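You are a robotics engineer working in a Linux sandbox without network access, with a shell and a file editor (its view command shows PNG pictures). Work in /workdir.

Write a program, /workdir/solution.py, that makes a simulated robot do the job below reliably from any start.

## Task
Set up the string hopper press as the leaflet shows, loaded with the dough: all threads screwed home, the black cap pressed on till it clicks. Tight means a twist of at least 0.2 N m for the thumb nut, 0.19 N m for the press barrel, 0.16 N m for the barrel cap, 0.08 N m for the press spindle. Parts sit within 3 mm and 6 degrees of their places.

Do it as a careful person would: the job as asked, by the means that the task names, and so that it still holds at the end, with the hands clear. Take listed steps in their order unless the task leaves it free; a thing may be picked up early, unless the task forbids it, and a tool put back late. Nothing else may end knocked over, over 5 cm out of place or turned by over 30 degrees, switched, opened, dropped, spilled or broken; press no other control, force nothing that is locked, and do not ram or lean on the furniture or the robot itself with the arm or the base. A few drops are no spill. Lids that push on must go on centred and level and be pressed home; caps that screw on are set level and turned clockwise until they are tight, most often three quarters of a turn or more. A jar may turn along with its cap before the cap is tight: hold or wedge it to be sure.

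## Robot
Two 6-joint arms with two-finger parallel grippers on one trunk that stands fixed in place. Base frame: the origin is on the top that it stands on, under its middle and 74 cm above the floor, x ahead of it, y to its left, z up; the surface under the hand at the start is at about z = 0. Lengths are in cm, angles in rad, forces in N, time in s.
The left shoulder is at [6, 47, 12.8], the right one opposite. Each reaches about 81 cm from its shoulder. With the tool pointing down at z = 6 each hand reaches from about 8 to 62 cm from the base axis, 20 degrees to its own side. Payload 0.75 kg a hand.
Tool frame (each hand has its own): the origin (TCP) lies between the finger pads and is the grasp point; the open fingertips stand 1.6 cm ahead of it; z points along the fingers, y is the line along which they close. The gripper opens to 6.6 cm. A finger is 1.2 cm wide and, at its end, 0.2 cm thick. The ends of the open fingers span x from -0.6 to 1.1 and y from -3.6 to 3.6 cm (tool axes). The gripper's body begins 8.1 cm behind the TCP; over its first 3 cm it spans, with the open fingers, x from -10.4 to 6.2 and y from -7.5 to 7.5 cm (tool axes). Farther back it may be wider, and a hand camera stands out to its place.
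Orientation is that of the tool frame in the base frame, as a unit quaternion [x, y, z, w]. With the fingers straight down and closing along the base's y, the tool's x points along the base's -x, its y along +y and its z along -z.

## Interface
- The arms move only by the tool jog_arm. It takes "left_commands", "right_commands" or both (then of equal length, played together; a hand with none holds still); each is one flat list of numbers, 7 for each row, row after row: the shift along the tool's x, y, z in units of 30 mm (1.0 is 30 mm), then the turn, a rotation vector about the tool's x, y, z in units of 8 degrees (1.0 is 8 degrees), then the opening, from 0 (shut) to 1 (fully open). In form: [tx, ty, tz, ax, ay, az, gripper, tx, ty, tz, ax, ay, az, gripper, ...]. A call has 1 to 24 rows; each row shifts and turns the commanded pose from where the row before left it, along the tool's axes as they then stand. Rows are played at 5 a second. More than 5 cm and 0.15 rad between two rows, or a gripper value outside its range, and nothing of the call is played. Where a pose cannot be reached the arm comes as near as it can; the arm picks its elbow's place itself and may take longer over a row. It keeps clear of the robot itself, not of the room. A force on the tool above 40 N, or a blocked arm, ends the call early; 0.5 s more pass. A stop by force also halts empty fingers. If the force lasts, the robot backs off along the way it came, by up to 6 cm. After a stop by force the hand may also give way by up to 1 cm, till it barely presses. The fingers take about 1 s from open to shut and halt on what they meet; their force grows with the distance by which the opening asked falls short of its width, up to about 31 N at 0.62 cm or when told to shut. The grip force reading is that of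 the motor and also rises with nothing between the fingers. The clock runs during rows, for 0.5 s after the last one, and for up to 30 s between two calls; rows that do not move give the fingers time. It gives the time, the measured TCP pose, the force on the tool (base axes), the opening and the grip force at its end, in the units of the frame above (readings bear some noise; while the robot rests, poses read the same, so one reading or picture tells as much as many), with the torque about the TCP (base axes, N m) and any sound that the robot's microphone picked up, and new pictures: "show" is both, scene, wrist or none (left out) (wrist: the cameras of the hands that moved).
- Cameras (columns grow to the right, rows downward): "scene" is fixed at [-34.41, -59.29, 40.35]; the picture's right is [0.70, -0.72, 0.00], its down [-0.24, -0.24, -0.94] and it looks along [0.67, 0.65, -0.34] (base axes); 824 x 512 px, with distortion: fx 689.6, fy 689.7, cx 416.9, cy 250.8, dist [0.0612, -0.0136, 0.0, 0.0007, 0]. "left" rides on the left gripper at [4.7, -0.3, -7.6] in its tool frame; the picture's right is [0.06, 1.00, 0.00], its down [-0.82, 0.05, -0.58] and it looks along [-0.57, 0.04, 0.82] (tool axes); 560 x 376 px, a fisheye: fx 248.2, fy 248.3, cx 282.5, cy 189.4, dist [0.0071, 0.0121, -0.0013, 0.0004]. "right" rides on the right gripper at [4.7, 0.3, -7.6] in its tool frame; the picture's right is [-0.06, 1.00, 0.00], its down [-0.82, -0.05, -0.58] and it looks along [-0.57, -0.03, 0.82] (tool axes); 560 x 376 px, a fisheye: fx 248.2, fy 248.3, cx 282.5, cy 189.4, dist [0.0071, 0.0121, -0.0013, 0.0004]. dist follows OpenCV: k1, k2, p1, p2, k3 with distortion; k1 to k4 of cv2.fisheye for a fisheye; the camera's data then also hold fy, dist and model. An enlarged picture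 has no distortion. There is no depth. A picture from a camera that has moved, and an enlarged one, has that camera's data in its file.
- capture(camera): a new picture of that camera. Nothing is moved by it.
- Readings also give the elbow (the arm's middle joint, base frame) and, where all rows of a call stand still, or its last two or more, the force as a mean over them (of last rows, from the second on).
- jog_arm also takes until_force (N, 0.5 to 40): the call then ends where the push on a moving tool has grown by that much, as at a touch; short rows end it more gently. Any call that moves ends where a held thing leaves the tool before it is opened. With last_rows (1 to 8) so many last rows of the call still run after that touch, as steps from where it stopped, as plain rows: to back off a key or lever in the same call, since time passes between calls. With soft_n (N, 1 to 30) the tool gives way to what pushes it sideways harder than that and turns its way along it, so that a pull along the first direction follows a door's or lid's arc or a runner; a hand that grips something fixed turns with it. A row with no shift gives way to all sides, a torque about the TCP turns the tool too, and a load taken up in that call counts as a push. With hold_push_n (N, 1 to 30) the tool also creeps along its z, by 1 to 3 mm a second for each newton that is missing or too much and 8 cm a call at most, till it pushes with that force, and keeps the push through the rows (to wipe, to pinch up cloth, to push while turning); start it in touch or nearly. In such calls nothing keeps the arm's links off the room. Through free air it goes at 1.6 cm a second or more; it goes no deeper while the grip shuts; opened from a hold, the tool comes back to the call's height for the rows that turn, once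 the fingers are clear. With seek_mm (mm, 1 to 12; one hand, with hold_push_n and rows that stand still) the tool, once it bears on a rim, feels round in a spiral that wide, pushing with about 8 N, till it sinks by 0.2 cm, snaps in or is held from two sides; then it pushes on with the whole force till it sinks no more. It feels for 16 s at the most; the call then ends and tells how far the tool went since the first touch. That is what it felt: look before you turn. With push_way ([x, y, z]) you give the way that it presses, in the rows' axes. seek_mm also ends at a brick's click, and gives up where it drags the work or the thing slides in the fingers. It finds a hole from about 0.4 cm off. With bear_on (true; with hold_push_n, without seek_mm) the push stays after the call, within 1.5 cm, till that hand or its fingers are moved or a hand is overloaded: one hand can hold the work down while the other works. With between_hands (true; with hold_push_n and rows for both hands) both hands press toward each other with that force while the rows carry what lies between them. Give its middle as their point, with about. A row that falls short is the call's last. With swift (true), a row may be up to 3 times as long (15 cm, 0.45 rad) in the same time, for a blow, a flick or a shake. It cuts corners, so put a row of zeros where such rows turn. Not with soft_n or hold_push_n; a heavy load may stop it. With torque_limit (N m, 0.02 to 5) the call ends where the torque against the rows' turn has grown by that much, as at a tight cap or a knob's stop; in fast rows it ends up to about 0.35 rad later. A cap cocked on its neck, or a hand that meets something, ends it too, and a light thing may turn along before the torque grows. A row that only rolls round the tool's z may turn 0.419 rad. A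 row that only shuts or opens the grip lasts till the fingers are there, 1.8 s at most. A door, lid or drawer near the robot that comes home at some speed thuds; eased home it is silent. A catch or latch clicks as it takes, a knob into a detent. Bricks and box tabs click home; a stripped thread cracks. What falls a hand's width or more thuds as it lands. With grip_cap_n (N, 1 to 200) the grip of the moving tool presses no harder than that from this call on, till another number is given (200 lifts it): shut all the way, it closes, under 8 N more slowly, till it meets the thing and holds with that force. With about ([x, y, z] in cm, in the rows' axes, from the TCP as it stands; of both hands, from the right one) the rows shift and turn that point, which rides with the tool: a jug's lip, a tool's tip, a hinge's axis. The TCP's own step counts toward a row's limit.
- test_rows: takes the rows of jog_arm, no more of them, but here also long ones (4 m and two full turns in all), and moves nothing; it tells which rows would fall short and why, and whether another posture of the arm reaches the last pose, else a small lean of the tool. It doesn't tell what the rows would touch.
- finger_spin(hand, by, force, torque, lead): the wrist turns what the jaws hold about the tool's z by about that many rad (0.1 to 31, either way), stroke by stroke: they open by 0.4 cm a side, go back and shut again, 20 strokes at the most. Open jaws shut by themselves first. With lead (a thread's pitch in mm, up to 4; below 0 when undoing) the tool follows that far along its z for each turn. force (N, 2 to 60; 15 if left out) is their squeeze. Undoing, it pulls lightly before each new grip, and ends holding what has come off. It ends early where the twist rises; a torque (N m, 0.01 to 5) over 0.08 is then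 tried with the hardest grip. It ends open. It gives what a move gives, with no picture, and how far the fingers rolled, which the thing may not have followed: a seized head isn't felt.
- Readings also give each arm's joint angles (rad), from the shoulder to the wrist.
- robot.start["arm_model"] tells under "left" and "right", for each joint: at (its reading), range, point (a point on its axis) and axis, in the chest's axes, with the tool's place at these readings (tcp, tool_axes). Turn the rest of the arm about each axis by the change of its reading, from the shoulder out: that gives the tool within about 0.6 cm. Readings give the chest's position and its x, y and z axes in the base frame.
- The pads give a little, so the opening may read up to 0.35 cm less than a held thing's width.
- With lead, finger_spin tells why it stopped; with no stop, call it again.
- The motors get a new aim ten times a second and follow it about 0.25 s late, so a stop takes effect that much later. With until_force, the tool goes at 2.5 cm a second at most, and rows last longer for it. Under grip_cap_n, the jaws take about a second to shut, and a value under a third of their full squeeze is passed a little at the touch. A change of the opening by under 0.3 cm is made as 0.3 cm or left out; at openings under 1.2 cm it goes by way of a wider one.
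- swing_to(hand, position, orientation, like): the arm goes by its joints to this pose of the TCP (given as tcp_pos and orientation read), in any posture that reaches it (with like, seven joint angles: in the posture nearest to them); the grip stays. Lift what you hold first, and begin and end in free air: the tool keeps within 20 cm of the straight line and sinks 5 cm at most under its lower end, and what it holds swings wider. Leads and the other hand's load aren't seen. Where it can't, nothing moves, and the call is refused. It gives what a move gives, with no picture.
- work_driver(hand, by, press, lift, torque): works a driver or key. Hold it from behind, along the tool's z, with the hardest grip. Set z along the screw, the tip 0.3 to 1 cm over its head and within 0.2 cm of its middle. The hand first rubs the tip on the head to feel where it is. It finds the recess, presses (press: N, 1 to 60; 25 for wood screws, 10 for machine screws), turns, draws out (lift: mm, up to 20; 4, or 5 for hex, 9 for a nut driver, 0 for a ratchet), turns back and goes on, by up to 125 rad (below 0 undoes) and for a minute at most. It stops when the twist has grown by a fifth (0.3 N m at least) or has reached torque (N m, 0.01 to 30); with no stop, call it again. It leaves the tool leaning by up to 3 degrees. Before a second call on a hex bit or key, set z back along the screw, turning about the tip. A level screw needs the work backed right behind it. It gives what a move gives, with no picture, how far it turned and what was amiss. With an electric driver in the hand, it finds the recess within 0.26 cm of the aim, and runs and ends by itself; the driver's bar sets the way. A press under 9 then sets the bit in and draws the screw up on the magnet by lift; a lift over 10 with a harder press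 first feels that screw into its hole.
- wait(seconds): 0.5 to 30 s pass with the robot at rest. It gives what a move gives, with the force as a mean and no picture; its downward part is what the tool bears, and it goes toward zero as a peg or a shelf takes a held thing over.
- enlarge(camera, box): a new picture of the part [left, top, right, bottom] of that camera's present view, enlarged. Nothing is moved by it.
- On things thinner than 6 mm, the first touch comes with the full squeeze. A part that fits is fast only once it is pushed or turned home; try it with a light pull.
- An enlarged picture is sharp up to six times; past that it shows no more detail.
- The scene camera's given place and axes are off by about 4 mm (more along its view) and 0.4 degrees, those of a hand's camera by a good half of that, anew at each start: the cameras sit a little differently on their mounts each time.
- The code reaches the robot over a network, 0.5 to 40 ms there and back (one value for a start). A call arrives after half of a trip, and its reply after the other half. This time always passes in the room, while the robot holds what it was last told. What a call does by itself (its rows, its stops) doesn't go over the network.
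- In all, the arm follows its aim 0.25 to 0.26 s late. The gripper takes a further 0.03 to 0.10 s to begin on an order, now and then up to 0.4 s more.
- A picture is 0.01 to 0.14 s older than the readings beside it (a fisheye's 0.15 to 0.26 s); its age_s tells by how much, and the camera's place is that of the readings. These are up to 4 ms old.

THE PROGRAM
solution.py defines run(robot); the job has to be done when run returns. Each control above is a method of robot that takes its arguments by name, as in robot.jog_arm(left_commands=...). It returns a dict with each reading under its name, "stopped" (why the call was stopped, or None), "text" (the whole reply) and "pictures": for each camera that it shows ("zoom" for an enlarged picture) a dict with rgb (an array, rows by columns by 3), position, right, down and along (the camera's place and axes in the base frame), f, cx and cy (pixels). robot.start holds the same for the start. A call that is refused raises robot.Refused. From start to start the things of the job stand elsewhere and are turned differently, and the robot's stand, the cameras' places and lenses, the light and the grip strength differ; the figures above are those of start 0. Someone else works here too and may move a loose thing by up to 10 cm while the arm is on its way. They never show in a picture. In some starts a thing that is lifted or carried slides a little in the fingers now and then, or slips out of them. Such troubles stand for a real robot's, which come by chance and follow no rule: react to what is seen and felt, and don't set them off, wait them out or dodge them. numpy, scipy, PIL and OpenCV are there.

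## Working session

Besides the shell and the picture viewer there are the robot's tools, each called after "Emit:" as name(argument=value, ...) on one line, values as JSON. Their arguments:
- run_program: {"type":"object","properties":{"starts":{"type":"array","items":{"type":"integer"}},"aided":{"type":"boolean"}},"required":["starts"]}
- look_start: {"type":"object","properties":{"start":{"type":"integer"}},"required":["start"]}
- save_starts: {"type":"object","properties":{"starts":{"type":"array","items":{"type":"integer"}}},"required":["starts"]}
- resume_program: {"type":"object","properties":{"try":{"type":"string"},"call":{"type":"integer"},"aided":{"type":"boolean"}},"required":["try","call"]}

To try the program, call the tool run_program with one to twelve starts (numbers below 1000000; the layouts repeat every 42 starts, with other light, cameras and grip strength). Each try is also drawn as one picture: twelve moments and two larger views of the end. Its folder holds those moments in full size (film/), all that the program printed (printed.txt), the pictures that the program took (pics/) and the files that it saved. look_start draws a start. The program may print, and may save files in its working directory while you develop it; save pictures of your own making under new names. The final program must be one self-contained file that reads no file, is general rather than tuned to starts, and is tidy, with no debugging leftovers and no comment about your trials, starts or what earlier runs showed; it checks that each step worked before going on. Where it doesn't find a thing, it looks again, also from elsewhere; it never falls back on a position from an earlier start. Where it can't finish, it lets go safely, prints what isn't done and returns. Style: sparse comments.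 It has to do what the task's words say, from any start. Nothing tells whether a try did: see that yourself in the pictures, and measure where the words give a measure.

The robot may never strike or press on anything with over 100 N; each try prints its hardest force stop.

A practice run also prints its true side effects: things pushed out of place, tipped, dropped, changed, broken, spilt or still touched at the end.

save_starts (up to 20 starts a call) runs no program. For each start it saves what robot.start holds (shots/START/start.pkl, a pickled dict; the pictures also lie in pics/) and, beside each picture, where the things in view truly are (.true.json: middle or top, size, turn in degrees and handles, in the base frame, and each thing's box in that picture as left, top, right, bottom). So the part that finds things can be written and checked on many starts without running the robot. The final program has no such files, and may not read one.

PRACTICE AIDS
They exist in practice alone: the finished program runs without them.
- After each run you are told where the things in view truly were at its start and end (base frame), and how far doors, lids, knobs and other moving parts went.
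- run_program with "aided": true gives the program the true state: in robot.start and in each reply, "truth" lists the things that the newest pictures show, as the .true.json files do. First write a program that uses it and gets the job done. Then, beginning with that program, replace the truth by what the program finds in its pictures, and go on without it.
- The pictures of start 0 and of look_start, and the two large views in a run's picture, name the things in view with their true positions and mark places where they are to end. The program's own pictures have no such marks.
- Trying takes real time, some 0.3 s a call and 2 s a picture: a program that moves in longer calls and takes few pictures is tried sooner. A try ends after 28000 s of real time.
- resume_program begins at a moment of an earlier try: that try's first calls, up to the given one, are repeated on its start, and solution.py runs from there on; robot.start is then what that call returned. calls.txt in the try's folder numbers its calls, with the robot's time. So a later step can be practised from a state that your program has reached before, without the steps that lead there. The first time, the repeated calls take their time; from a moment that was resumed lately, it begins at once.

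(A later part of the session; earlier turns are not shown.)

```bash
cd /workdir && cat src/f_room.py src/g_sight.py
```

```text
# ---------------------------------------------------------------- keeping clear

def finger_balls():
    balls, back = [], 0.12
    while back < 9:
        r = min(0.12 + 0.19 * back, 1.25)
        low, high = max(min(-0.6, -0.36 * back), -2.9) + 0.8 * r, min(1.0 + 0.32 * back, 3.4) - 0.8 * r
        for x in np.linspace(low, high, 2 + int((high - low) / max(0.35, 1.3 * r))):
            balls.append((x, r + min(0.1 * back, 0.7), 1.6 - back, r))
        back += max(0.3, 1.1 * r)
    return np.array(balls)


FINGER = finger_balls()
HAND_BALLS = np.array([(x, y, -10.0, 2.0) for x in (-1.2, 1.2) for y in (-6, -3, 0, 3, 6)]
                      + [(5.2, 0, -8.0, 1.4), (-5.0, 0, -13.5, 2.2), (0, 0, -13.5, 3.0), (0, 0, -17, 3.2), (0, 0, -20.5, 3.6)]
                      + [(x, y, z, 2.0) for x, z in ((-9.6, -11.8), (-7.6, -13)) for y in (-1, 1)])


def hand_balls(gap):
    fingers = FINGER + (0, gap / 2, 0, 0)
    return np.r_[fingers, fingers * (1, -1, 1, 1), HAND_BALLS]


def surface_balls(shape, spacing=0.8):
    """Points spread over a shape, as balls of no size."""
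    points = np.concatenate([shape.edges(shape.middle + 40 * unit(way), spacing)[0]
                             for way in ((1, 0.1, 0.5), (-1, 0.1, -0.5), (0.1, 1, -0.5), (0.1, -1, 0.5))])
    points = points[np.unique(np.round(points / spacing * 1.5), axis=0, return_index=True)[1]]
    return np.c_[points, np.zeros(len(points))]


BOARDS = [Block((20.5, y, 0), (50.5, y + 27, 0.9)) for y in (20.4, -34.6)]
BATTENS = [Block((42.7, y - 0.4, 0.9), (49.3, y + 0.4, 1.9)) for y in (32.5, 42.5)]
STAND = Block((42.8, -31.2, 0.9), (47.2, -26.8, 3.3))
FURNITURE = Shape(*BOARDS, *BATTENS, STAND, Block((-60, 67.9, 0), (90, 90, 99)), Block((72, -90, 0), (90, 90, 99)),
                  (Block((0, -22.3, 0), (12, 22.3, 29)), shift(53.8, 6.4) @ spin(35 * DEG, Y)))
POLE = Shape(Lathe([(0, 0), (5.6, 0), (5.6, 5), (4.2, 5), (4.2, 11), (0, 11)]),
             (Lathe([(0, 0), (2.6, 0), (2.6, 70), (0, 70)]), shift(z=9) @ spin(-15 * DEG, Y)))
ARM_FOOT = Shape(Lathe([(0, 0), (12.5, 0), (12.5, 4.5), (11.5, 8), (9, 11.8), (5, 15), (0, 16)]))


class Thing:
    """A part: loose at `pose`, in a hand at `in_hand`, or on the base at `seat`."""

    def __init__(self, name, kind, pose=None):
        self.name, self.kind, self.pose, self.shape = name, kind, pose, SHAPES[kind]
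        self.in_hand = self.seat = None
        self.last, self.searches, self.turns = np.array([30.0, 0, 0]), 0, 0.0

    def proof(self):
        """The score that a fit must reach; less once a search has borne the place out."""
        return max(0.4 - 0.08 * self.searches, 0.22)

    def solid(self):
        return self.shape.placed(self.pose)

    def middle(self):
        return carry(self.pose, self.shape.middle)


class Room:
    """All that the arms must keep clear of."""

    def __init__(self, arms):
        self.arms, self.things, self.anchor, self.base = arms, {}, shift(-5, -10), None
        self.unseen = [Block((0, -60, 0), (58, 60, 10))]
        self.trunk = POLE + Shape(*[piece for arm in arms
                                    for piece in ARM_FOOT.placed(frame(p=arm.shoulder * (1, 1, 0))).pieces])

    def set_base(self, pose):
        self.base = pose
        for thing in self.things.values():
            if thing.seat is not None:
                thing.pose = pose @ thing.seat

    def loose(self, skip=()):
        pieces = [piece for thing in self.things.values() if thing not in skip and thing.pose is not None
                  for piece in thing.solid().pieces]
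        if self.base is not None and "base" not in skip:
            pieces += (BASE + PLATE_SOLID).placed(self.base).pieces
        return pieces

    def solids(self, skip=()):
        return Shape(*self.trunk.pieces, *FURNITURE.placed(self.anchor).pieces, *self.loose(skip), *self.unseen)

    def link_balls(self, arm, q):
        _, elbow, wrist = arm.bare(arm.true_joints(q))
        balls = [(arm.shoulder + s * (elbow - arm.shoulder), 5.0) for s in (0.5, 0.67, 0.84, 1)]
        balls += [(elbow + s * (wrist - elbow), 3.8) for s in (0.17, 0.34, 0.5, 0.67, 0.84)]
        return np.stack([np.c_[centre, np.full(len(q), r)] for centre, r in balls], 1)

    def clearance(self, arm, q, balls, solids, most=2.5, links=True):
        """How far the hand (and the arm) stays from everything, for each set of joints."""
        q = np.atleast_2d(q)
        M = arm.tool(q)
        placed = np.einsum("nij,bj->nbi", M[:, :3, :3], balls[:, :3]) + M[:, None, :3, 3]
        placed = np.concatenate([placed, np.broadcast_to(balls[:, 3:], placed.shape[:2] + (1,))], 2)
        if links:
            placed = np.concatenate([placed, self.link_balls(arm, q)], 1)
        flat = placed.reshape(-1, 4)
        room = np.minimum(solids.distance(flat[:, :3], flat[:, 3] + most), flat[:, 2]) - flat[:, 3]
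        room = room.reshape(len(q), -1).min(1)
        if links:
            upper = unit(arm.bare(q)[1] - arm.shoulder)[:, None]
            own = placed[:, np.flatnonzero(balls[:, 3] > 1.2)]
            room = np.minimum(room, (norm(cross(own[..., :3] - arm.shoulder, upper), axis=2) - own[..., 3] - 4.0
                                     + 99 * (((own[..., :3] - arm.shoulder) * upper).sum(2) < 0)).min(1))
        for other in self.arms:
            if other is not arm and links:
                M = other.tool()
                theirs = np.r_[self.link_balls(other, other.q[None])[0],
                               [(*carry(M, (x, 0, z)), r) for x, z, r in ((0, -3, 6), (-2, -11, 10), (0, -19, 4))]]
                big = placed[:, placed[0, :, 3] > 1.2][:, :, None]
                room = np.minimum(room, (norm(big[..., :3] - theirs[:, :3], axis=3) - big[..., 3] - theirs[:, 3]).min((1, 2)))
        return room

    def body(self, arm, gap=None):
        balls = hand_balls(arm.gap if gap is None else gap)
        if arm.load:
            own = surface_balls(arm.load.shape)
            balls = np.r_[balls, np.c_[carry(arm.load.in_hand, own[:, :3]), own[:, 3]]]
        return balls

    def route(self, arm, goal, margin=1.5):
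        """Joint waypoints to a goal that keep a margin from everything."""
        balls, solids = self.body(arm), self.solids()
        ends = np.array([arm.q, goal])
        tight = np.minimum(self.clearance(arm, ends, balls, solids), margin) - 0.15

        def span(a, b):
            return norm((a - b) * LEVERS, axis=-1)

        def free(a, b):
            q = np.linspace(a, b, 2 + int(span(a, b) / 1.5))
            need = np.minimum(margin, np.minimum(*[t + 0.12 * span(q, end) for t, end in zip(tight, ends)]))
            return all((self.clearance(arm, q[k::3], balls, solids) >= need[k::3]).all() for k in range(min(3, len(q))))

        def raised(q):
            M = arm.tool(q)
            lifts = [moved(M, height * way) for height in (3, 6, 10, 15, 21) for way in (Z, unit(Z - M[:3, 2]))]
            solved, reached = arm.solve(lifts)
            bent = [q - np.array([0, a, b, 0, c, 0]) for a, b, c in
                    ((0.12, 0, 0), (0.3, 0, 0), (0.5, 0, 0), (0.3, -0.3, 0), (0.5, -0.4, 0), (0, 0.3, -0.3), (0, 0.6, -0.6))]
            return [q] + [w for w in [*solved[reached], *bent] if (w > LOWEST).all() and (w < HIGHEST).all()]

        if free(arm.q, goal):
            return [goal]
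        outs, ins, known = raised(arm.q), raised(goal), {}
        middle = np.array([0, 0.05, 1.35, 0, 1.74, 0]) + (arm.q + goal) / 2 * (1, 0, 0, 0, 0, 1)
        ways = [[a, b] for a in outs for b in ins] + [[a, middle, b] for a in outs for b in ins]
        for way in sorted(ways, key=lambda w: sum(map(span, [arm.q] + w, w + [goal]))):
            legs = list(zip([arm.q] + way, way + [goal]))
            for a, b in [legs[0], legs[-1]] + legs[1:-1]:
                key = a.tobytes() + b.tobytes()
                if key not in known:
                    known[key] = free(a, b)
                if not known[key]:
                    break
            else:
                return way + [goal]
        raise Trouble("no free way for the arm")

    def travel(self, arm, goal, speed=3.0):
        arm.sync()
        arm.follow(self.route(arm, goal), speed)

    def make_way(self, worker):
        """Parks the other arms, high over their own sides."""
        for arm in self.arms:
            q = arm.solve(frame(downward(np.pi), (40, arm.side * 40, 27)))[0]
            if arm is not worker and abs(arm.q - q).max() > 0.1:
                self.travel(arm, q)


def strain(q):
    """A cost that grows toward the limits of the joints and for a stretched or folded arm."""
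    room = np.minimum(q - LOWEST, HIGHEST - q)
    return (np.maximum(1 - room / (0.2, 0.2, 0.55, 0.5, 0.25, 0.25), 0) ** 2).sum(-1) * 3 + 0.3 * q[..., 3] ** 2


def downward(roll, lean=0.0, toward=0.0):
    """Tool axes: the camera on the side `roll`, the fingers leaning out toward `toward`."""
    return turn(cross(heading(toward), Z) * lean) @ np.array([heading(roll), cross(-Z, heading(roll)), -Z]).T


def vantage(room, arm, target, at=(1.0, 0, 9.0), leans=(0, 20, 40), liking=None, margin=2.0):
    """Joints that bring a point to the place `at` of the tool frame."""
    out = np.arctan2(*(target - arm.shoulder)[1::-1])
    axes = np.array([downward(roll, lean * DEG, toward) for roll in np.arange(16) * np.pi / 8 for lean in leans
                     for toward in (out + np.arange(8) * np.pi / 4 if lean else [0])])
    M = np.array([frame(R, target - R @ at) for R in axes])
    q, reached = arm.solve(M)
    cost = strain(q) + 2 * np.arccos(np.clip(-axes[:, 2, 2], -1, 1)) + norm((q - arm.q) * LEVERS, axis=1) / 60
    cost = cost + (liking(M) if liking else 0)
    order = [k for k in np.argsort(cost) if reached[k]]
    balls, solids = room.body(arm), room.solids()
    for first in range(0, len(order), 16):
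        some = q[order[first:first + 16]]
        clear = room.clearance(arm, some, balls, solids, margin + 0.1) >= margin
        if clear.any():
            return some[clear.argmax()]
    return None


# ---------------------------------------------------------------- looking at things

def around(point, radius):
    return point + radius * np.r_[np.eye(3), -np.eye(3)]


def tilt(pose):
    return angle_between(pose[:3, 2], Z)


def righted(pose, about=(0, 0, 0)):
    """The same pose with its axis straight up."""
    R = swing(pose[:3, 2], Z) @ pose[:3, :3]
    return frame(R, carry(pose, about) - R @ about)


def turned(pose, vector, about):
    pivot = frame(p=carry(pose, about))
    return pivot @ frame(turn(vector)) @ inverse(pivot) @ pose


class Eyes:
    def __init__(self, room):
        self.room, self.sightings = room, Sightings(room.arms)

    def cover(self, view, skip=()):
        """Whatever may hide something else from this view."""
        pieces = self.room.loose(skip)
        for arm in self.room.arms:
            if arm.load and arm.load not in skip:
                pieces += arm.load.shape.placed(arm.tool() @ arm.load.in_hand).pieces
        return Shape(*pieces) if pieces else None

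    def close_up(self, arm, shape, pose, margin=1.2):
        return arm.picture(around(carry(pose, shape.middle), max(4.0, 0.9 * shape.radius + margin)))

    def station(self, arm, place=0.5, skip=()):
        """Finds the base, with all that sits on it, in a new wide picture."""
        room, view = self.room, arm.picture()
        seated = [thing for thing in room.things.values() if thing.seat is not None and thing not in skip]
        shape = Shape(*BASE.pieces, *[piece for thing in seated for piece in thing.shape.placed(thing.seat).pieces])
        level = righted(room.base)
        level[2, 3] = 0
        fit = match([view], shape, [level], (place, place, 0.3), (0.01, 0.01, 0.02 + 0.03 * place),
                    self.cover(view, ["base"] + seated))
        note("station", arm, fit, room.base)
        if fit.score < 0.35 or fit.count < 40:
            raise Trouble("the base is not where it was")
        room.set_base(fit.pose)
        return view, fit

    def loose_thing(self, arm, thing, place=0.6, angle=0.06):
        """Measures a thing from where the hand is."""
        view = self.close_up(arm, thing.shape, thing.pose, 2 * place)
        folds = FOLDS.get(thing.kind)
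        turns = np.arange(0, 2 * np.pi / folds, 0.2) if folds and thing.kind != "bridge" else [0]
        others = self.cover(view, [thing])
        fit = match([view], thing.shape, [thing.pose @ spin(wrap(a, 2 * np.pi / (folds or 1))) for a in turns],
                    place, (angle, angle, 0.1), others)
        if tilt(fit.pose) < 4 * DEG:
            level = righted(fit.pose, thing.shape.middle)
            fit = refine([view], thing.shape, level, belief(level, place, (0.005, 0.005, 0.1)), 3.0, others)
        note(thing.name, arm, fit, thing.pose, view, thing.shape)
        if fit.score < 0.3:
            raise Trouble(f"the {thing.name} is not where it was")
        thing.pose = fit.pose
        return fit

    def mate(self, arm, thing, seat, radius):
        """Measures closely what a part is to go onto; returns where the base would be by that."""
        room = self.room
        view = arm.picture(around((room.base @ seat)[:3, 3], radius))
        pivot = frame(p=seat[:3, 3])
        shape = thing.shape.placed(thing.seat) if thing else BASE
        shape, guess = shape.placed(inverse(pivot)), room.base @ pivot
        others = self.cover(view, [thing or "base"])
        fit = match([view], shape, [guess], (0.15, 0.15, 0.08), (0.003, 0.003, 0.006), others)
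        note("mate", arm, fit, guess, view, shape, others)
        if fit.score < 0.25:
            raise Trouble("the place for the part is not seen")
        return fit.pose @ inverse(pivot)

    def held_thing(self, arm):
        """Measures how the load sits between the fingers; it may have swung about them."""
        thing, tool = arm.load, arm.tool()
        pivot = frame(p=carry(inverse(thing.in_hand), (0.3, 0, 1.0)))
        shape, guess = thing.shape.placed(inverse(pivot)), tool @ thing.in_hand @ pivot
        view = self.close_up(arm, shape, guess)
        fit = match([view], shape, [guess], (0.2, 0.08, 0.15), (0.025, 0.05, 0.08), axes=tool[:3, :3])
        swung = [turned(guess, tool[:3, 1] * a * DEG, (0, 0, 0)) for a in (0, 8, -8, 17, -17, 28, -28, 40, -40, 55, -55)]
        other = match([view], shape, swung, (0.4, 0.15, 0.4), (0.05, 0.12, 0.12), axes=tool[:3, :3])
        fit = other if other.score > fit.score + 0.06 else fit
        note("held " + thing.name, arm, fit, guess, view, shape)
        if fit.score < (0.12 if thing.kind == "dough" else 0.25):
            raise Trouble(f"the {thing.name} is not seen in the hand")
        thing.in_hand = inverse(tool) @ fit.pose @ inverse(pivot)
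        return fit

    def outlook(self, arm, pose, points):
        """A free pose near this one from which the camera sees most of these points."""
        room = self.room
        lens = arm.masked(arm.lens, arm.q, arm.gap)
        held = arm.load.shape.placed(inverse(arm.mount) @ arm.load.in_hand) if arm.load else None
        flat = unit(cross(pose[:3, 1], Z))
        flat, across = flat * np.sign(flat @ pose[:3, 0]), cross(Z, flat)
        shifts = np.array([up * Z - back * flat + side * across for up in (0, 2, 4) for back in (0, 2, 3.5, 5, 6.5)
                           for side in (0, -3, 3, -6, 6)])
        poses = np.array([moved(pose, by) for by in shifts])
        q, reached = arm.solve(poses)
        worth = []
        for M in poses:
            local = carry(inverse(M @ arm.mount), points)
            seen = lens.shows(lens.pixels(local), 8)
            worth.append((seen & (held.first_hit(np.zeros(3), local) > 1) if held else seen).mean())
        order = [k for k in np.argsort(0.04 * norm(shifts, axis=1) + 0.03 * strain(q) - worth) if reached[k]]
        balls, solids = room.body(arm), room.solids()
        for k in order:
            if room.clearance(arm, q[k], balls, solids)[0] > 0.7:
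                return q[k]
        raise Trouble("no free place to look from")
```

```bash
cd /workdir && cat src/g_spot.py src/i_base.py
```

```text
# ---------------------------------------------------------------- finding things

Patch = namedtuple("Patch", "wide pixels place colours whole")
WORK_AREA = Block((-3, -54, -9), (62, 65, 9))


def find_boards(views):
    """Where the two pale boards lie, to which the rest of the furniture belongs."""
    grid = np.mgrid[0:68:0.4, -60:68:0.4, 0.8:1].transpose(1, 2, 3, 0)[:, :, 0]
    slopes = np.zeros(grid.shape[:2] + (2,))
    for view in views:
        light, seen = view.sample(view.light(1.0)[1], grid)
        light[~seen | (norm(grid - view.pose[:3, 3], axis=2) > 2.5 * view.pose[2, 3])] = np.nan
        slopes += np.nan_to_num(np.clip(np.dstack(np.gradient(light)), -0.25, 0.25))
    slopes = cv2.GaussianBlur(slopes, (0, 0), 1.0)
    shifts, best = np.mgrid[-35:25, -45:35].reshape(2, -1).T, (-np.inf, None)
    rims = [np.linspace(square(1), np.roll(square(1), -1, 0), 21, axis=1) * (b.high - b.low)[:2] / 2
            + (b.high + b.low)[:2] / 2 for b in BOARDS]
    points, inward = np.concatenate(rims).reshape(-1, 2), np.tile(np.repeat([(0, -1), (1, 0), (0, 1), (-1, 0)], 21, 0), (2, 1))
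    for yaw in np.arange(-8, 8.1, 1) * DEG:
        R = about_z(yaw)[:2, :2]
        cells = np.round((points @ R.T - grid[0, 0, :2]) / 0.4).astype(int) + shifts[:, None]
        cells = np.clip(cells, 0, np.array(grid.shape[:2]) - 1)
        score = (slopes[cells[..., 0], cells[..., 1]] * (inward @ R.T)).sum((1, 2)) * (1 - abs(yaw))
        if score.max() > best[0]:
            best = score.max(), shift(*shifts[score.argmax()] * 0.4) @ spin(yaw)
    return best[1]


def find_base(view, near, reach):
    """The best fit of the base's rings and posts within some cm of a place."""
    steps = np.linspace(-reach, reach, int(reach / 3) + 2)
    guesses = [shift(near[0] + x, near[1] + y) @ spin(yaw) for x in steps for y in steps for yaw in np.arange(40) * np.pi / 20]
    return match([view], BASE, guesses, 1.4, 0.1, keep=10)


def floor_height(room, points):
    """The height of the wood under some points, and which wood it is: table, board or base."""
    flat = np.reshape(points, (-1, 3)) * (1, 1, 0) + 0.45 * Z
    local = carry(inverse(room.anchor), flat)
    wood = 1 * np.any([board.distance(local) < 0 for board in BOARDS], 0)
    wood[PLATE_SOLID.distance(carry(inverse(room.base), flat)) < 0] = 2
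    return np.array([0, 0.9, PLATE])[wood], wood


def strangeness(room, view, known):
    """How far each pixel's hue is from that of the woods round it; zero where nothing is sought."""
    r, g, b = view.light(0.8)
    hue, pixels = cv2.merge([r - g, g - b]), np.indices(r.shape)[::-1].reshape(2, -1).T
    ground, eye = view.ground(pixels, 0.9), view.pose[:3, 3]
    sought = (view.free.ravel() > 0) & (norm(ground - eye, axis=1) < 2.0 * eye[2]) & view.shows(pixels, 0)
    view.inner = cv2.erode(np.uint8(sought.reshape(r.shape)), np.ones((9, 9), np.uint8)) > 0
    sought &= WORK_AREA.distance(carry(inverse(room.anchor), ground)) < 0
    sought[sought] = known.first_hit(eye, ground[sought] - eye) > 1.1
    sought = cv2.erode(sought.reshape(r.shape).astype(np.uint8), np.ones((5, 5), np.uint8)) > 0
    wood, far = floor_height(room, ground)[1].reshape(r.shape), np.full(r.shape, 9.0)
    for k in range(3):
        own = sought & (wood == k)
        if own.sum() > 300:
            woody = own & (hue[..., 0] > 0.06) & (hue[..., 0] < 0.65) & (hue[..., 1] < 0.8)
            usual = np.median(hue[woody if woody.any() else own], 0)
            for _ in range(3):
                weight = np.float32(own * np.exp(-(norm(hue - usual, axis=2) / 0.1) ** 2))[..., None]
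                total = cv2.blur(cv2.blur(np.dstack([hue * weight, weight]), (41, 41)), (41, 41))
                usual = (total[..., :2] + 0.01 * usual) / (total[..., 2:] + 0.01)
            near = cv2.dilate(np.uint8(wood == k), np.ones((25, 25), np.uint8)) > 0
            far = np.where(near, np.minimum(far, norm(hue - usual, axis=2) / (0.3 + norm(usual, axis=2))), far)
    return np.where(sought & (far < 9), far, 0)


def patches(room, view, known):
    """Patches of a wide view that are neither wood nor anything known."""
    strange, (r, g, b), found = strangeness(room, view, known), view.light(0.8), []
    brush = cv2.getStructuringElement(cv2.MORPH_ELLIPSE, (int(0.3 * view.f[0] / view.pose[2, 3]) * 2 + 1,) * 2)
    mask = cv2.morphologyEx(np.uint8(strange > 0.2), cv2.MORPH_OPEN, np.ones((2, 2), np.uint8))
    view.strange = cv2.morphologyEx(cv2.morphologyEx(mask, cv2.MORPH_CLOSE, brush), cv2.MORPH_OPEN, brush)
    count, labels = cv2.connectedComponents(cv2.morphologyEx(view.strange, cv2.MORPH_CLOSE, brush))
    for k in range(1, count):
        own = labels == k
        pixels = np.argwhere(own)[:, ::-1]
        place = view.ground(pixels.mean(0), 2.0)
        area = len(pixels) * (norm(place - view.pose[:3, 3]) / view.f[0]) ** 2
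        if area > 1.2 and (strange[own] > 0.27).mean() * area > 0.6:
            warm, yellow = (r - g)[own], (g - b)[own]
            shares = {"brass": (yellow > 0.5) & (warm < 0.6), "red": warm > 0.6, "plain": (warm < 0.25) & (yellow < 0.25)}
            found.append(Patch(view, pixels, place, {name: share.mean() * area for name, share in shares.items()},
                               view.inner[own].all()))
    return found


# each kind's hue and the least area of it (square cm), its tilts at rest on level ground, and its other likely tilts
Look = namedtuple("Look", "hue least resting leaning step")
LOOKS = {
    **{name: Look("brass", 0.5, [0], [14, 28], 18) for name in NESTS},
    "steel disc": Look("plain", 2, [0, 180], [12, 24, 36], 15), "saucer": Look("plain", 8, [0, 180], [8, 16], 10),
    "bridge": Look("brass", 8, [0], [], 6), "nut": Look("brass", 0.3, [0, 90, 180], [15, 32, 50, 70, 110, 160], 18),
    "dough": Look("plain", 2, [0, 90], [15, 45, 60, 75], 15), "barrel": Look("brass", 8, [0, 93.6, 180], [12, 72, 84, 104], 12),
    "piston": Look("brass", 0.3, [0, 90, 129], [14, 28, 42], 15), "cap": Look("brass", 0.8, [0, 90, 134, 180], [12, 24], 15),
    "spindle": Look("brass", 0.8, [80.5], [60, 70, 92, 104], 9), "wheel": Look("red", 4, [0, 180], [14], 15),
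    "black cap": Look("plain", 0.5, [0, 90, 180], [18, 35, 55, 72, 110], 20),
}
OUTLINES = {kind: surface_balls(shape, 0.5)[:, :3] for kind, shape in SHAPES.items()}


def attitudes(kind, tilts):
    step = LOOKS[kind].step
    turns = np.arange(0, 360 / FOLDS[kind], min(step, 15)) if kind in FOLDS and kind != "spindle" else [0]
    return [turn(heading(a) * t * DEG) @ about_z(b * DEG) for t in tilts for b in turns
            for a in np.linspace(0, 2 * np.pi, max(1, int(360 / step * np.sin(t * DEG))), endpoint=False)]


def oddness(room, kind, pose):
    """How unlikely it is that a part lies like this."""
    slant = min(tilt(pose), np.pi - tilt(pose)) / DEG if kind == "dough" else tilt(pose) / DEG
    middle = carry(pose, SHAPES[kind].middle)
    ledge = np.ptp(floor_height(room, middle + 1.2 * (carry(pose, OUTLINES[kind]) - middle))[0]) > 0
    leaning = abs(np.subtract(LOOKS[kind].resting, slant)).min() > 3
    return leaning * (0.02 if ledge else 0.12) + 0.15 * (slant > 115 or slant > 60 and kind in ("piston", "cap"))


def worth(fit):
    return (fit.score - 0.1) * (min(fit.count, 400) / 200) ** 0.3


def at_scale(view, point, scale):
    """The view made smaller, to no less than `scale` pixels a cm at a point."""
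    return view.reduced(max(1, int(view.f[0] / norm(point - view.pose[:3, 3]) / scale)))


def proposals(views, kind, place, reach, accept=lambda R: True):
    """Fits of a kind of part in all its likely attitudes; `place` gives its middle for each of them."""
    shape, look, found = SHAPES[kind], LOOKS[kind], []
    for tilts, give in ((look.resting, 0.01), (look.leaning, 0.15)):
        guesses = [frame(R, place(R) - R @ shape.middle) for R in attitudes(kind, tilts) if accept(R)]
        for view in views if guesses else []:
            middle = carry(guesses[0], shape.middle)
            small = at_scale(view, middle, max(34 / shape.radius, 6))
            pixels = reach * small.f[0] / norm(middle - view.pose[:3, 3])
            for start, guess in search(small, shape, guesses, pixels, None, 2, 3, 4.0):
                found.append(refine([at_scale(v, middle, 20) for v in views], shape, start.pose,
                                    belief(guess, (3, 3, 0.4), (give, give, 0.15), np.eye(3)), 4.0, None, guess, 4.0))
    return found


def covered(patch, shape, pose):
    """The share of a shape's image that is not wood, and the pixels of the patch that this image covers."""
    wide = patch.wide
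    corners = wide.project(carry(pose, shape.corners))
    grid = np.stack(np.meshgrid(*np.linspace(corners.min(0), corners.max(0), 28).T), -1).reshape(-1, 2)
    grid = grid[wide.shows(grid)].round().astype(int)
    rays = wide.rays_out(np.r_[grid, patch.pixels[::len(patch.pixels) // 300 + 1]]) @ pose[:3, :3]
    hit = np.isfinite(shape.first_hit(carry(inverse(pose), wide.pose[:3, 3]), rays))
    inside = grid[hit[:len(grid)]]
    return wide.strange[inside[:, 1], inside[:, 0]].sum() / (len(inside) + 1), hit[len(grid):]


def candidates(room, patch, view, kinds):
    """The few parts and poses that look most like one patch."""
    floor, middle, found = floor_height(room, patch.place)[0][0], patch.pixels.mean(0), []
    spread = norm(patch.wide.ground(patch.pixels, 2.0) - patch.place, axis=1).max()
    for kind in kinds:
        shape, own = SHAPES[kind], []
        if patch.colours[LOOKS[kind].hue] >= LOOKS[kind].least:
            place = lambda R: patch.wide.ground(middle, floor + 0.1 - ((OUTLINES[kind] - shape.middle) @ R[2]).min())
            for fit in proposals([view], kind, place, max(1.2, spread - 0.5 * shape.radius)):
                filled, claim = covered(patch, shape, fit.pose)
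                own.append((worth(fit) + 0.5 * (filled + claim.mean()) - oddness(room, kind, fit.pose), kind, fit.pose))
        found += sorted(own, key=lambda c: -c[0])[:2]
    return sorted(found, key=lambda c: -c[0])[:6]


def identify(room, looks, kinds):
    """Weighs each candidate against all close-ups of its place; returns the kinds and poses that explain them best."""
    weighed = []
    for value, kind, pose in [c for look in looks for c in candidates(room, *look, sorted(set(kinds)))]:
        shape, values, claims, poses = SHAPES[kind], [], {}, []
        middle = carry(pose, shape.middle)
        for k, (patch, view) in enumerate(looks if value > 0.7 else []):
            if norm(patch.place - middle) < 9 and view.shows(view.project(middle)) and covered(patch, shape, pose)[1].any():
                fit = refine([at_scale(view, middle, 20)], shape, pose, belief(pose, 0.25, 0.02), 7.0, spacing=4.0)
                filled, claims[k] = covered(patch, shape, fit.pose)
                values.append(worth(fit) + 0.5 * (filled + claims[k].mean()))
                poses.append(difference(fit.pose, pose))
        if values:
            value = (np.mean(values) + np.median(values)) / 2 - 0.08 / len(values) - oddness(room, kind, pose)
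            weighed.append((value, kind, stepped(pose, np.mean(poses, 0)), claims))
    wanted, taken, found = list(kinds), {}, []
    for value, kind, pose, claims in sorted(weighed, key=lambda c: -c[0]):
        shared = np.mean([(claim & taken.get(k, False)).sum() / (claim.sum() + 1) for k, claim in claims.items()])
        if kind in wanted and value > 0.95 and shared < 0.4:
            wanted.remove(kind)
            taken.update({k: claim | taken.get(k, False) for k, claim in claims.items()})
            found.append((kind, pose, value))
    return found


class Finder:
    STATIONS = [(17, 22), (37, 33), (22, -19), (39, -27), (36, 3), (14, 33), (30, -38), (30, 46), (46, -10), (15, -5)]

    def __init__(self, room, eyes):
        self.room, self.eyes = room, eyes

    def rolled(self, arm, q, rolls):
        """Goes to the same place with the wrist rolled to each angle in turn, where there is room."""
        room = self.room
        for roll in rolls:
            joints = np.r_[q[:5], roll]
            if room.clearance(arm, joints, room.body(arm), room.solids())[0] > 1.2:
                room.travel(arm, joints)
                arm.rest()
                yield roll

    def over(self, point, height):
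        """The nearer free arm that can look down on a point, and its joints."""
        for arm in sorted(self.room.arms, key=lambda arm: norm(arm.shoulder - point)):
            if not arm.load:
                self.room.make_way(arm)
                arm.grip(WIDEST)
                q = vantage(self.room, arm, point, (0, 0, height), (0, 15, 30, 45))
                if q is not None:
                    return arm, q
        return None, None

    def scan(self, place, height, looks):
        """Looks round from over a place and takes a close-up of each patch that is not known."""
        room, first = self.room, len(looks)
        arm, q = self.over(np.r_[place[:2], 0], height)
        known = Shape(*room.trunk.pieces, *Shape(*FURNITURE.pieces[5:]).placed(room.anchor).pieces,
                      *[piece for piece in room.loose() if piece[0] is not PLATE_SOLID.pieces[0][0]])
        for _ in self.rolled(arm, q, np.array([2.1, 0, -2.1]) * np.sign(arm.q[5])) if arm else []:
            wide = arm.picture()
            for patch in patches(room, wide, known):
                near = [k for k, (old, _) in enumerate(looks) if norm(old.place - patch.place) < 3]
                poor = [k for k in near if not looks[k][0].whole]
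                fresh = not near or patch.whole and len(near) - len(poor) < 3 and all(k in poor for k in near if k >= first)
                if fresh and norm(patch.place - wide.pose[:3, 3]) < 1.55 * wide.pose[2, 3]:
                    rim = wide.ground(cv2.convexHull(np.int32(patch.pixels))[:, 0], 2.0)
                    looks.append((patch, arm.picture(rim, 14)))

    def name(self, looks, things):
        whole = [look for look in looks if look[0].whole
                 or not any(other.whole and norm(other.place - look[0].place) < 4 for other, _ in looks)]
        found = identify(self.room, whole, [thing.kind for thing in things])
        note("found", self.room.arms[0], found, whole)
        for kind, pose, _ in found:
            next(thing for thing in things if thing.kind == kind and thing.pose is None).pose = pose
        return [look[0].place for look in whole
                if all(norm(carry(pose, SHAPES[kind].middle) - look[0].place) > SHAPES[kind].radius * 0.5 for kind, pose, _ in found)]

    def lost(self):
        return [thing for thing in self.room.things.values()
                if thing.pose is None and all(arm.load is not thing for arm in self.room.arms)]

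    def survey(self):
        """Finds all loose parts anew; where one is missing, looks again from elsewhere."""
        for thing in self.room.things.values():
            thing.pose = None if thing.seat is None else thing.pose
        stations = carry(self.room.anchor, np.c_[self.STATIONS, np.zeros(len(self.STATIONS))])
        for places, height in ((stations[:4], 26), (stations[4:7], 22), (stations[7:], 24)):
            looks = []
            for place in places if self.lost() else []:
                self.scan(place, height, looks)
            odd, looks = self.name(looks, self.lost()), []
            for k, place in enumerate(odd if self.lost() else []):
                if all(norm(place - other) > 12 for other in odd[:k]):
                    self.scan(place, 18, looks)
            self.name(looks, self.lost())
        self.room.make_way(None)

    def look_for(self, thing):
        """Searches round the place where a part last was, and then everywhere."""
        thing.pose = thing.seat = None
        for offsets, height in (([(-5, -3), (6, 4)], 20), ([(8, -9), (-6, 10)], 26)):
            looks = []
            for offset in offsets:
                self.scan(thing.last[:2] + offset, height, looks)
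            self.name(looks, [thing])
            if thing.pose is not None:
                return self.room.make_way(None)
        self.survey()
        if thing.pose is None:
            raise Trouble(f"the {thing.name} is nowhere to be seen")

    def study(self, thing):
        """Measures from two sides how a part lies."""
        middle, axis = thing.middle(), thing.pose[:3, 2]
        arm, q = self.over(middle, 4 + 1.3 * thing.shape.radius)
        rolls = [q[5], wrap(q[5] + np.pi) * 0.93] if arm else []
        views = [self.eyes.close_up(arm, thing.shape, thing.pose, 1.5) for _ in self.rolled(arm, q, rolls)]
        fits = proposals(views, thing.kind, lambda R: middle, 1.2, lambda R: abs(R[:, 2] @ axis) > 0.6)
        if fits:
            fit = max(fits, key=lambda fit: worth(fit) - oddness(self.room, thing.kind, fit.pose))
            note("study " + thing.name, arm, fit, thing.pose, at_scale(views[0], middle, 20), thing.shape)
            if fit.score < thing.proof():
                raise Trouble(f"the {thing.name} is not where it was")
            thing.pose = fit.pose
        self.room.make_way(None)


# ---------------------------------------------------------------- bringing the base within reach

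DRAG_SPREAD = 12.0
RIM = np.concatenate(np.linspace(square(1), np.roll(square(1), -1, 0), 10, endpoint=False)) * (10.5, 9.4)


def spots(states, points):
    """Where points of the base lie for each state (x, y, yaw)."""
    c, s = np.cos(states[..., 2:]), np.sin(states[..., 2:])
    x, y = np.transpose(points)[:2]
    return np.stack([states[..., :1] + c * x - s * y, states[..., 1:2] + s * x + c * y], -1)


def dragged(states, posts, steps):
    """How the base slides and turns when a post is moved by a step; also the line of the pull."""
    lever = spots(states, [post[:2, 3] for post in POSTS])[np.arange(len(states)), posts] - states[:, :2]
    lever = lever[:, ::-1] * (-1, 1)
    swerve = (lever * steps).sum(1, keepdims=True) / (DRAG_SPREAD ** 2 + (lever ** 2).sum(1, keepdims=True))
    return states + np.c_[steps - swerve * lever, swerve], steps - swerve * lever


def awkwardness(room, states):
    """How hard it is for the arms to work at the press."""
    points = spots(states, [M[:2, 3] for M in [AXIS] + POSTS])
    left, right = (norm(points - arm.shoulder[:2], axis=-1) for arm in room.arms)
    over = lambda reach, most: np.maximum(reach - most, 0)
    return (2 * over(np.minimum(left[:, 0], right[:, 0]), 47.0) + 0.25 * over(right[:, 0], 48)
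            + 0.25 * over(left[:, 1:], 54).sum(1) + over(np.minimum(left, right), 54).sum(1))


def floor_plan(room, things):
    """A function that gives the distance from points on the table to the nearest obstacle."""
    cells = np.ones((400, 400), np.uint8)
    cell = lambda points: np.round((np.asarray(points)[..., :2] + (20, 50)) * 4).astype(np.int32)
    outlines = [circle(5.6), carry(room.anchor, [(54, -16, 0), (54, 29, 0), (70, 29, 0), (70, -16, 0)])]
    outlines += [carry(room.anchor, Shape(board).corners) for board in BOARDS]
    outlines += [carry(thing.pose, surface_balls(thing.shape)[:, :3]) for thing in things]
    for points in outlines:
        cv2.fillConvexPoly(cells, cv2.convexHull(cell(points)), 0)
    distance = cv2.distanceTransform(cells, cv2.DIST_L2, 5) / 4
    return lambda points: distance[tuple(np.clip(cell(points), 0, 399).T[::-1])].T


def plan_pulls(room, things):
    """Pulls (post, step) that slide the base to a good place, and how awkward that place still is."""
    space = floor_plan(room, things)
    states = np.array([[*room.base[:2, 3], np.arctan2(room.base[1, 0], room.base[0, 0])]])
    tight = min(space(spots(states, RIM)).min() - 0.25, 0.9)
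    posts, ways = np.repeat([0, 1], 24), np.tile(circle(1.5), (2, 1))
    plans, spent = [[]], np.zeros(1)
    best = awkwardness(room, states)[0], [], states[0]
    for _ in range(6):
        parent, action = np.divmod(np.arange(len(states) * 48), 48)
        now, cost, grown = states[parent], spent[parent] + 0.6, []
        for length in range(1, 9):
            now = dragged(now, posts[action], ways[action])[0]
            gap = space(spots(now, RIM)).min(1)
            cost = cost + 0.02 + 0.02 * length * np.maximum(2.0 - gap, 0) ** 2
            now, cost, parent, action = (a[gap > tight] for a in (now, cost, parent, action))
            grown.append((now, cost, parent, action, np.full(len(now), length)))
        now, cost, parent, action, length = (np.concatenate(column) for column in zip(*grown))
        if not len(now):
            break
        total = cost + awkwardness(room, now)
        order = np.argsort(total)
        order = order[np.sort(np.unique(np.round(now[order] / (1.5, 1.5, 0.15)), axis=0, return_index=True)[1])][:120]
        plans = [plans[parent[k]] + [(posts[action[k]], ways[action[k]] * length[k])] for k in order]
        states, spent = now[order], cost[order]
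        if total[order[0]] < best[0]:
            best = total[order[0]], plans[0], states[0]
    return best


def pull_post(room, eyes, post, step):
    state = np.array([[*room.base[:2, 3], np.arctan2(room.base[1, 0], room.base[0, 0])]])
    line = unit(np.r_[dragged(state, [post], step[None])[1][0], 0])
    step, solids, options = np.r_[step, 0], room.solids(), []
    grip = POSTS[post] @ shift(z=4.6)
    for arm in room.arms:
        for sign in (-1, 1):
            for lean in range(-45, 46, 15):
                axes = turn(line * lean * DEG) @ np.array([cross(sign * line, -Z), sign * line, -Z]).T
                pose = frame(axes, carry(room.base @ grip, (0, 0, 0))) @ shift(z=-0.6)
                q, reached = arm.solve([pose, moved(pose, 6 * Z), moved(pose, 1.2 * step), moved(pose, step + 6 * Z)])
                if reached.all() and np.ptp(q, axis=0).max() < 1.5:
                    space = min(room.clearance(arm, q[:2], hand_balls(3.6), solids).min() + 0.5,
                                room.clearance(arm, q[2:], hand_balls(3.6), room.solids(["base"])).min())
                    if space > 0.7:
                        options.append((strain(q).max() + abs(lean) / 30 + norm((q[1] - arm.q) * LEVERS) / 60, arm, pose))
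    if not options:
        raise Trouble("no arm can pull the base")
    _, arm, pose = min(options, key=lambda option: option[0])
    relative = inverse(room.base) @ pose
    arm.grip(WIDEST)
    room.travel(arm, arm.solve(moved(pose, 6 * Z))[0])
    arm.rest()
    eyes.station(arm)
    pose = room.base @ relative
    arm.opening = 3.6 / WIDEST
    arm.line(moved(pose, 5.5 * Z))
    arm.line(pose, 1.0)
    arm.settle(pose, (0, 0, 1), 0.15, 0.4, 0.04, 5)
    arm.grip(0, 200, 2)
    start = arm.tool()[:3, 3]
    for _ in range(3):
        left = step - (arm.tool()[:3, 3] - start) * (1, 1, 0)
        if left @ unit(step) < 0.4 or arm.gap < 1.0:
            break
        arm.line(moved(pose, step + 1.5 * line + (left if _ else 0)), 0.8)
        note("pull", arm, moved(pose, step))
    arm.rest(2)
    done = (arm.tool()[:3, 3] - start)[None, :2]
    arm.grip(3.6, rows=2)
    arm.line(moved(arm.tool(), 6 * Z), 1.2)
    for _ in range(8):
        state = dragged(state, [post], done / 8)[0]
    room.set_base(shift(*state[0, :2]) @ spin(state[0, 2]))
    return arm
```

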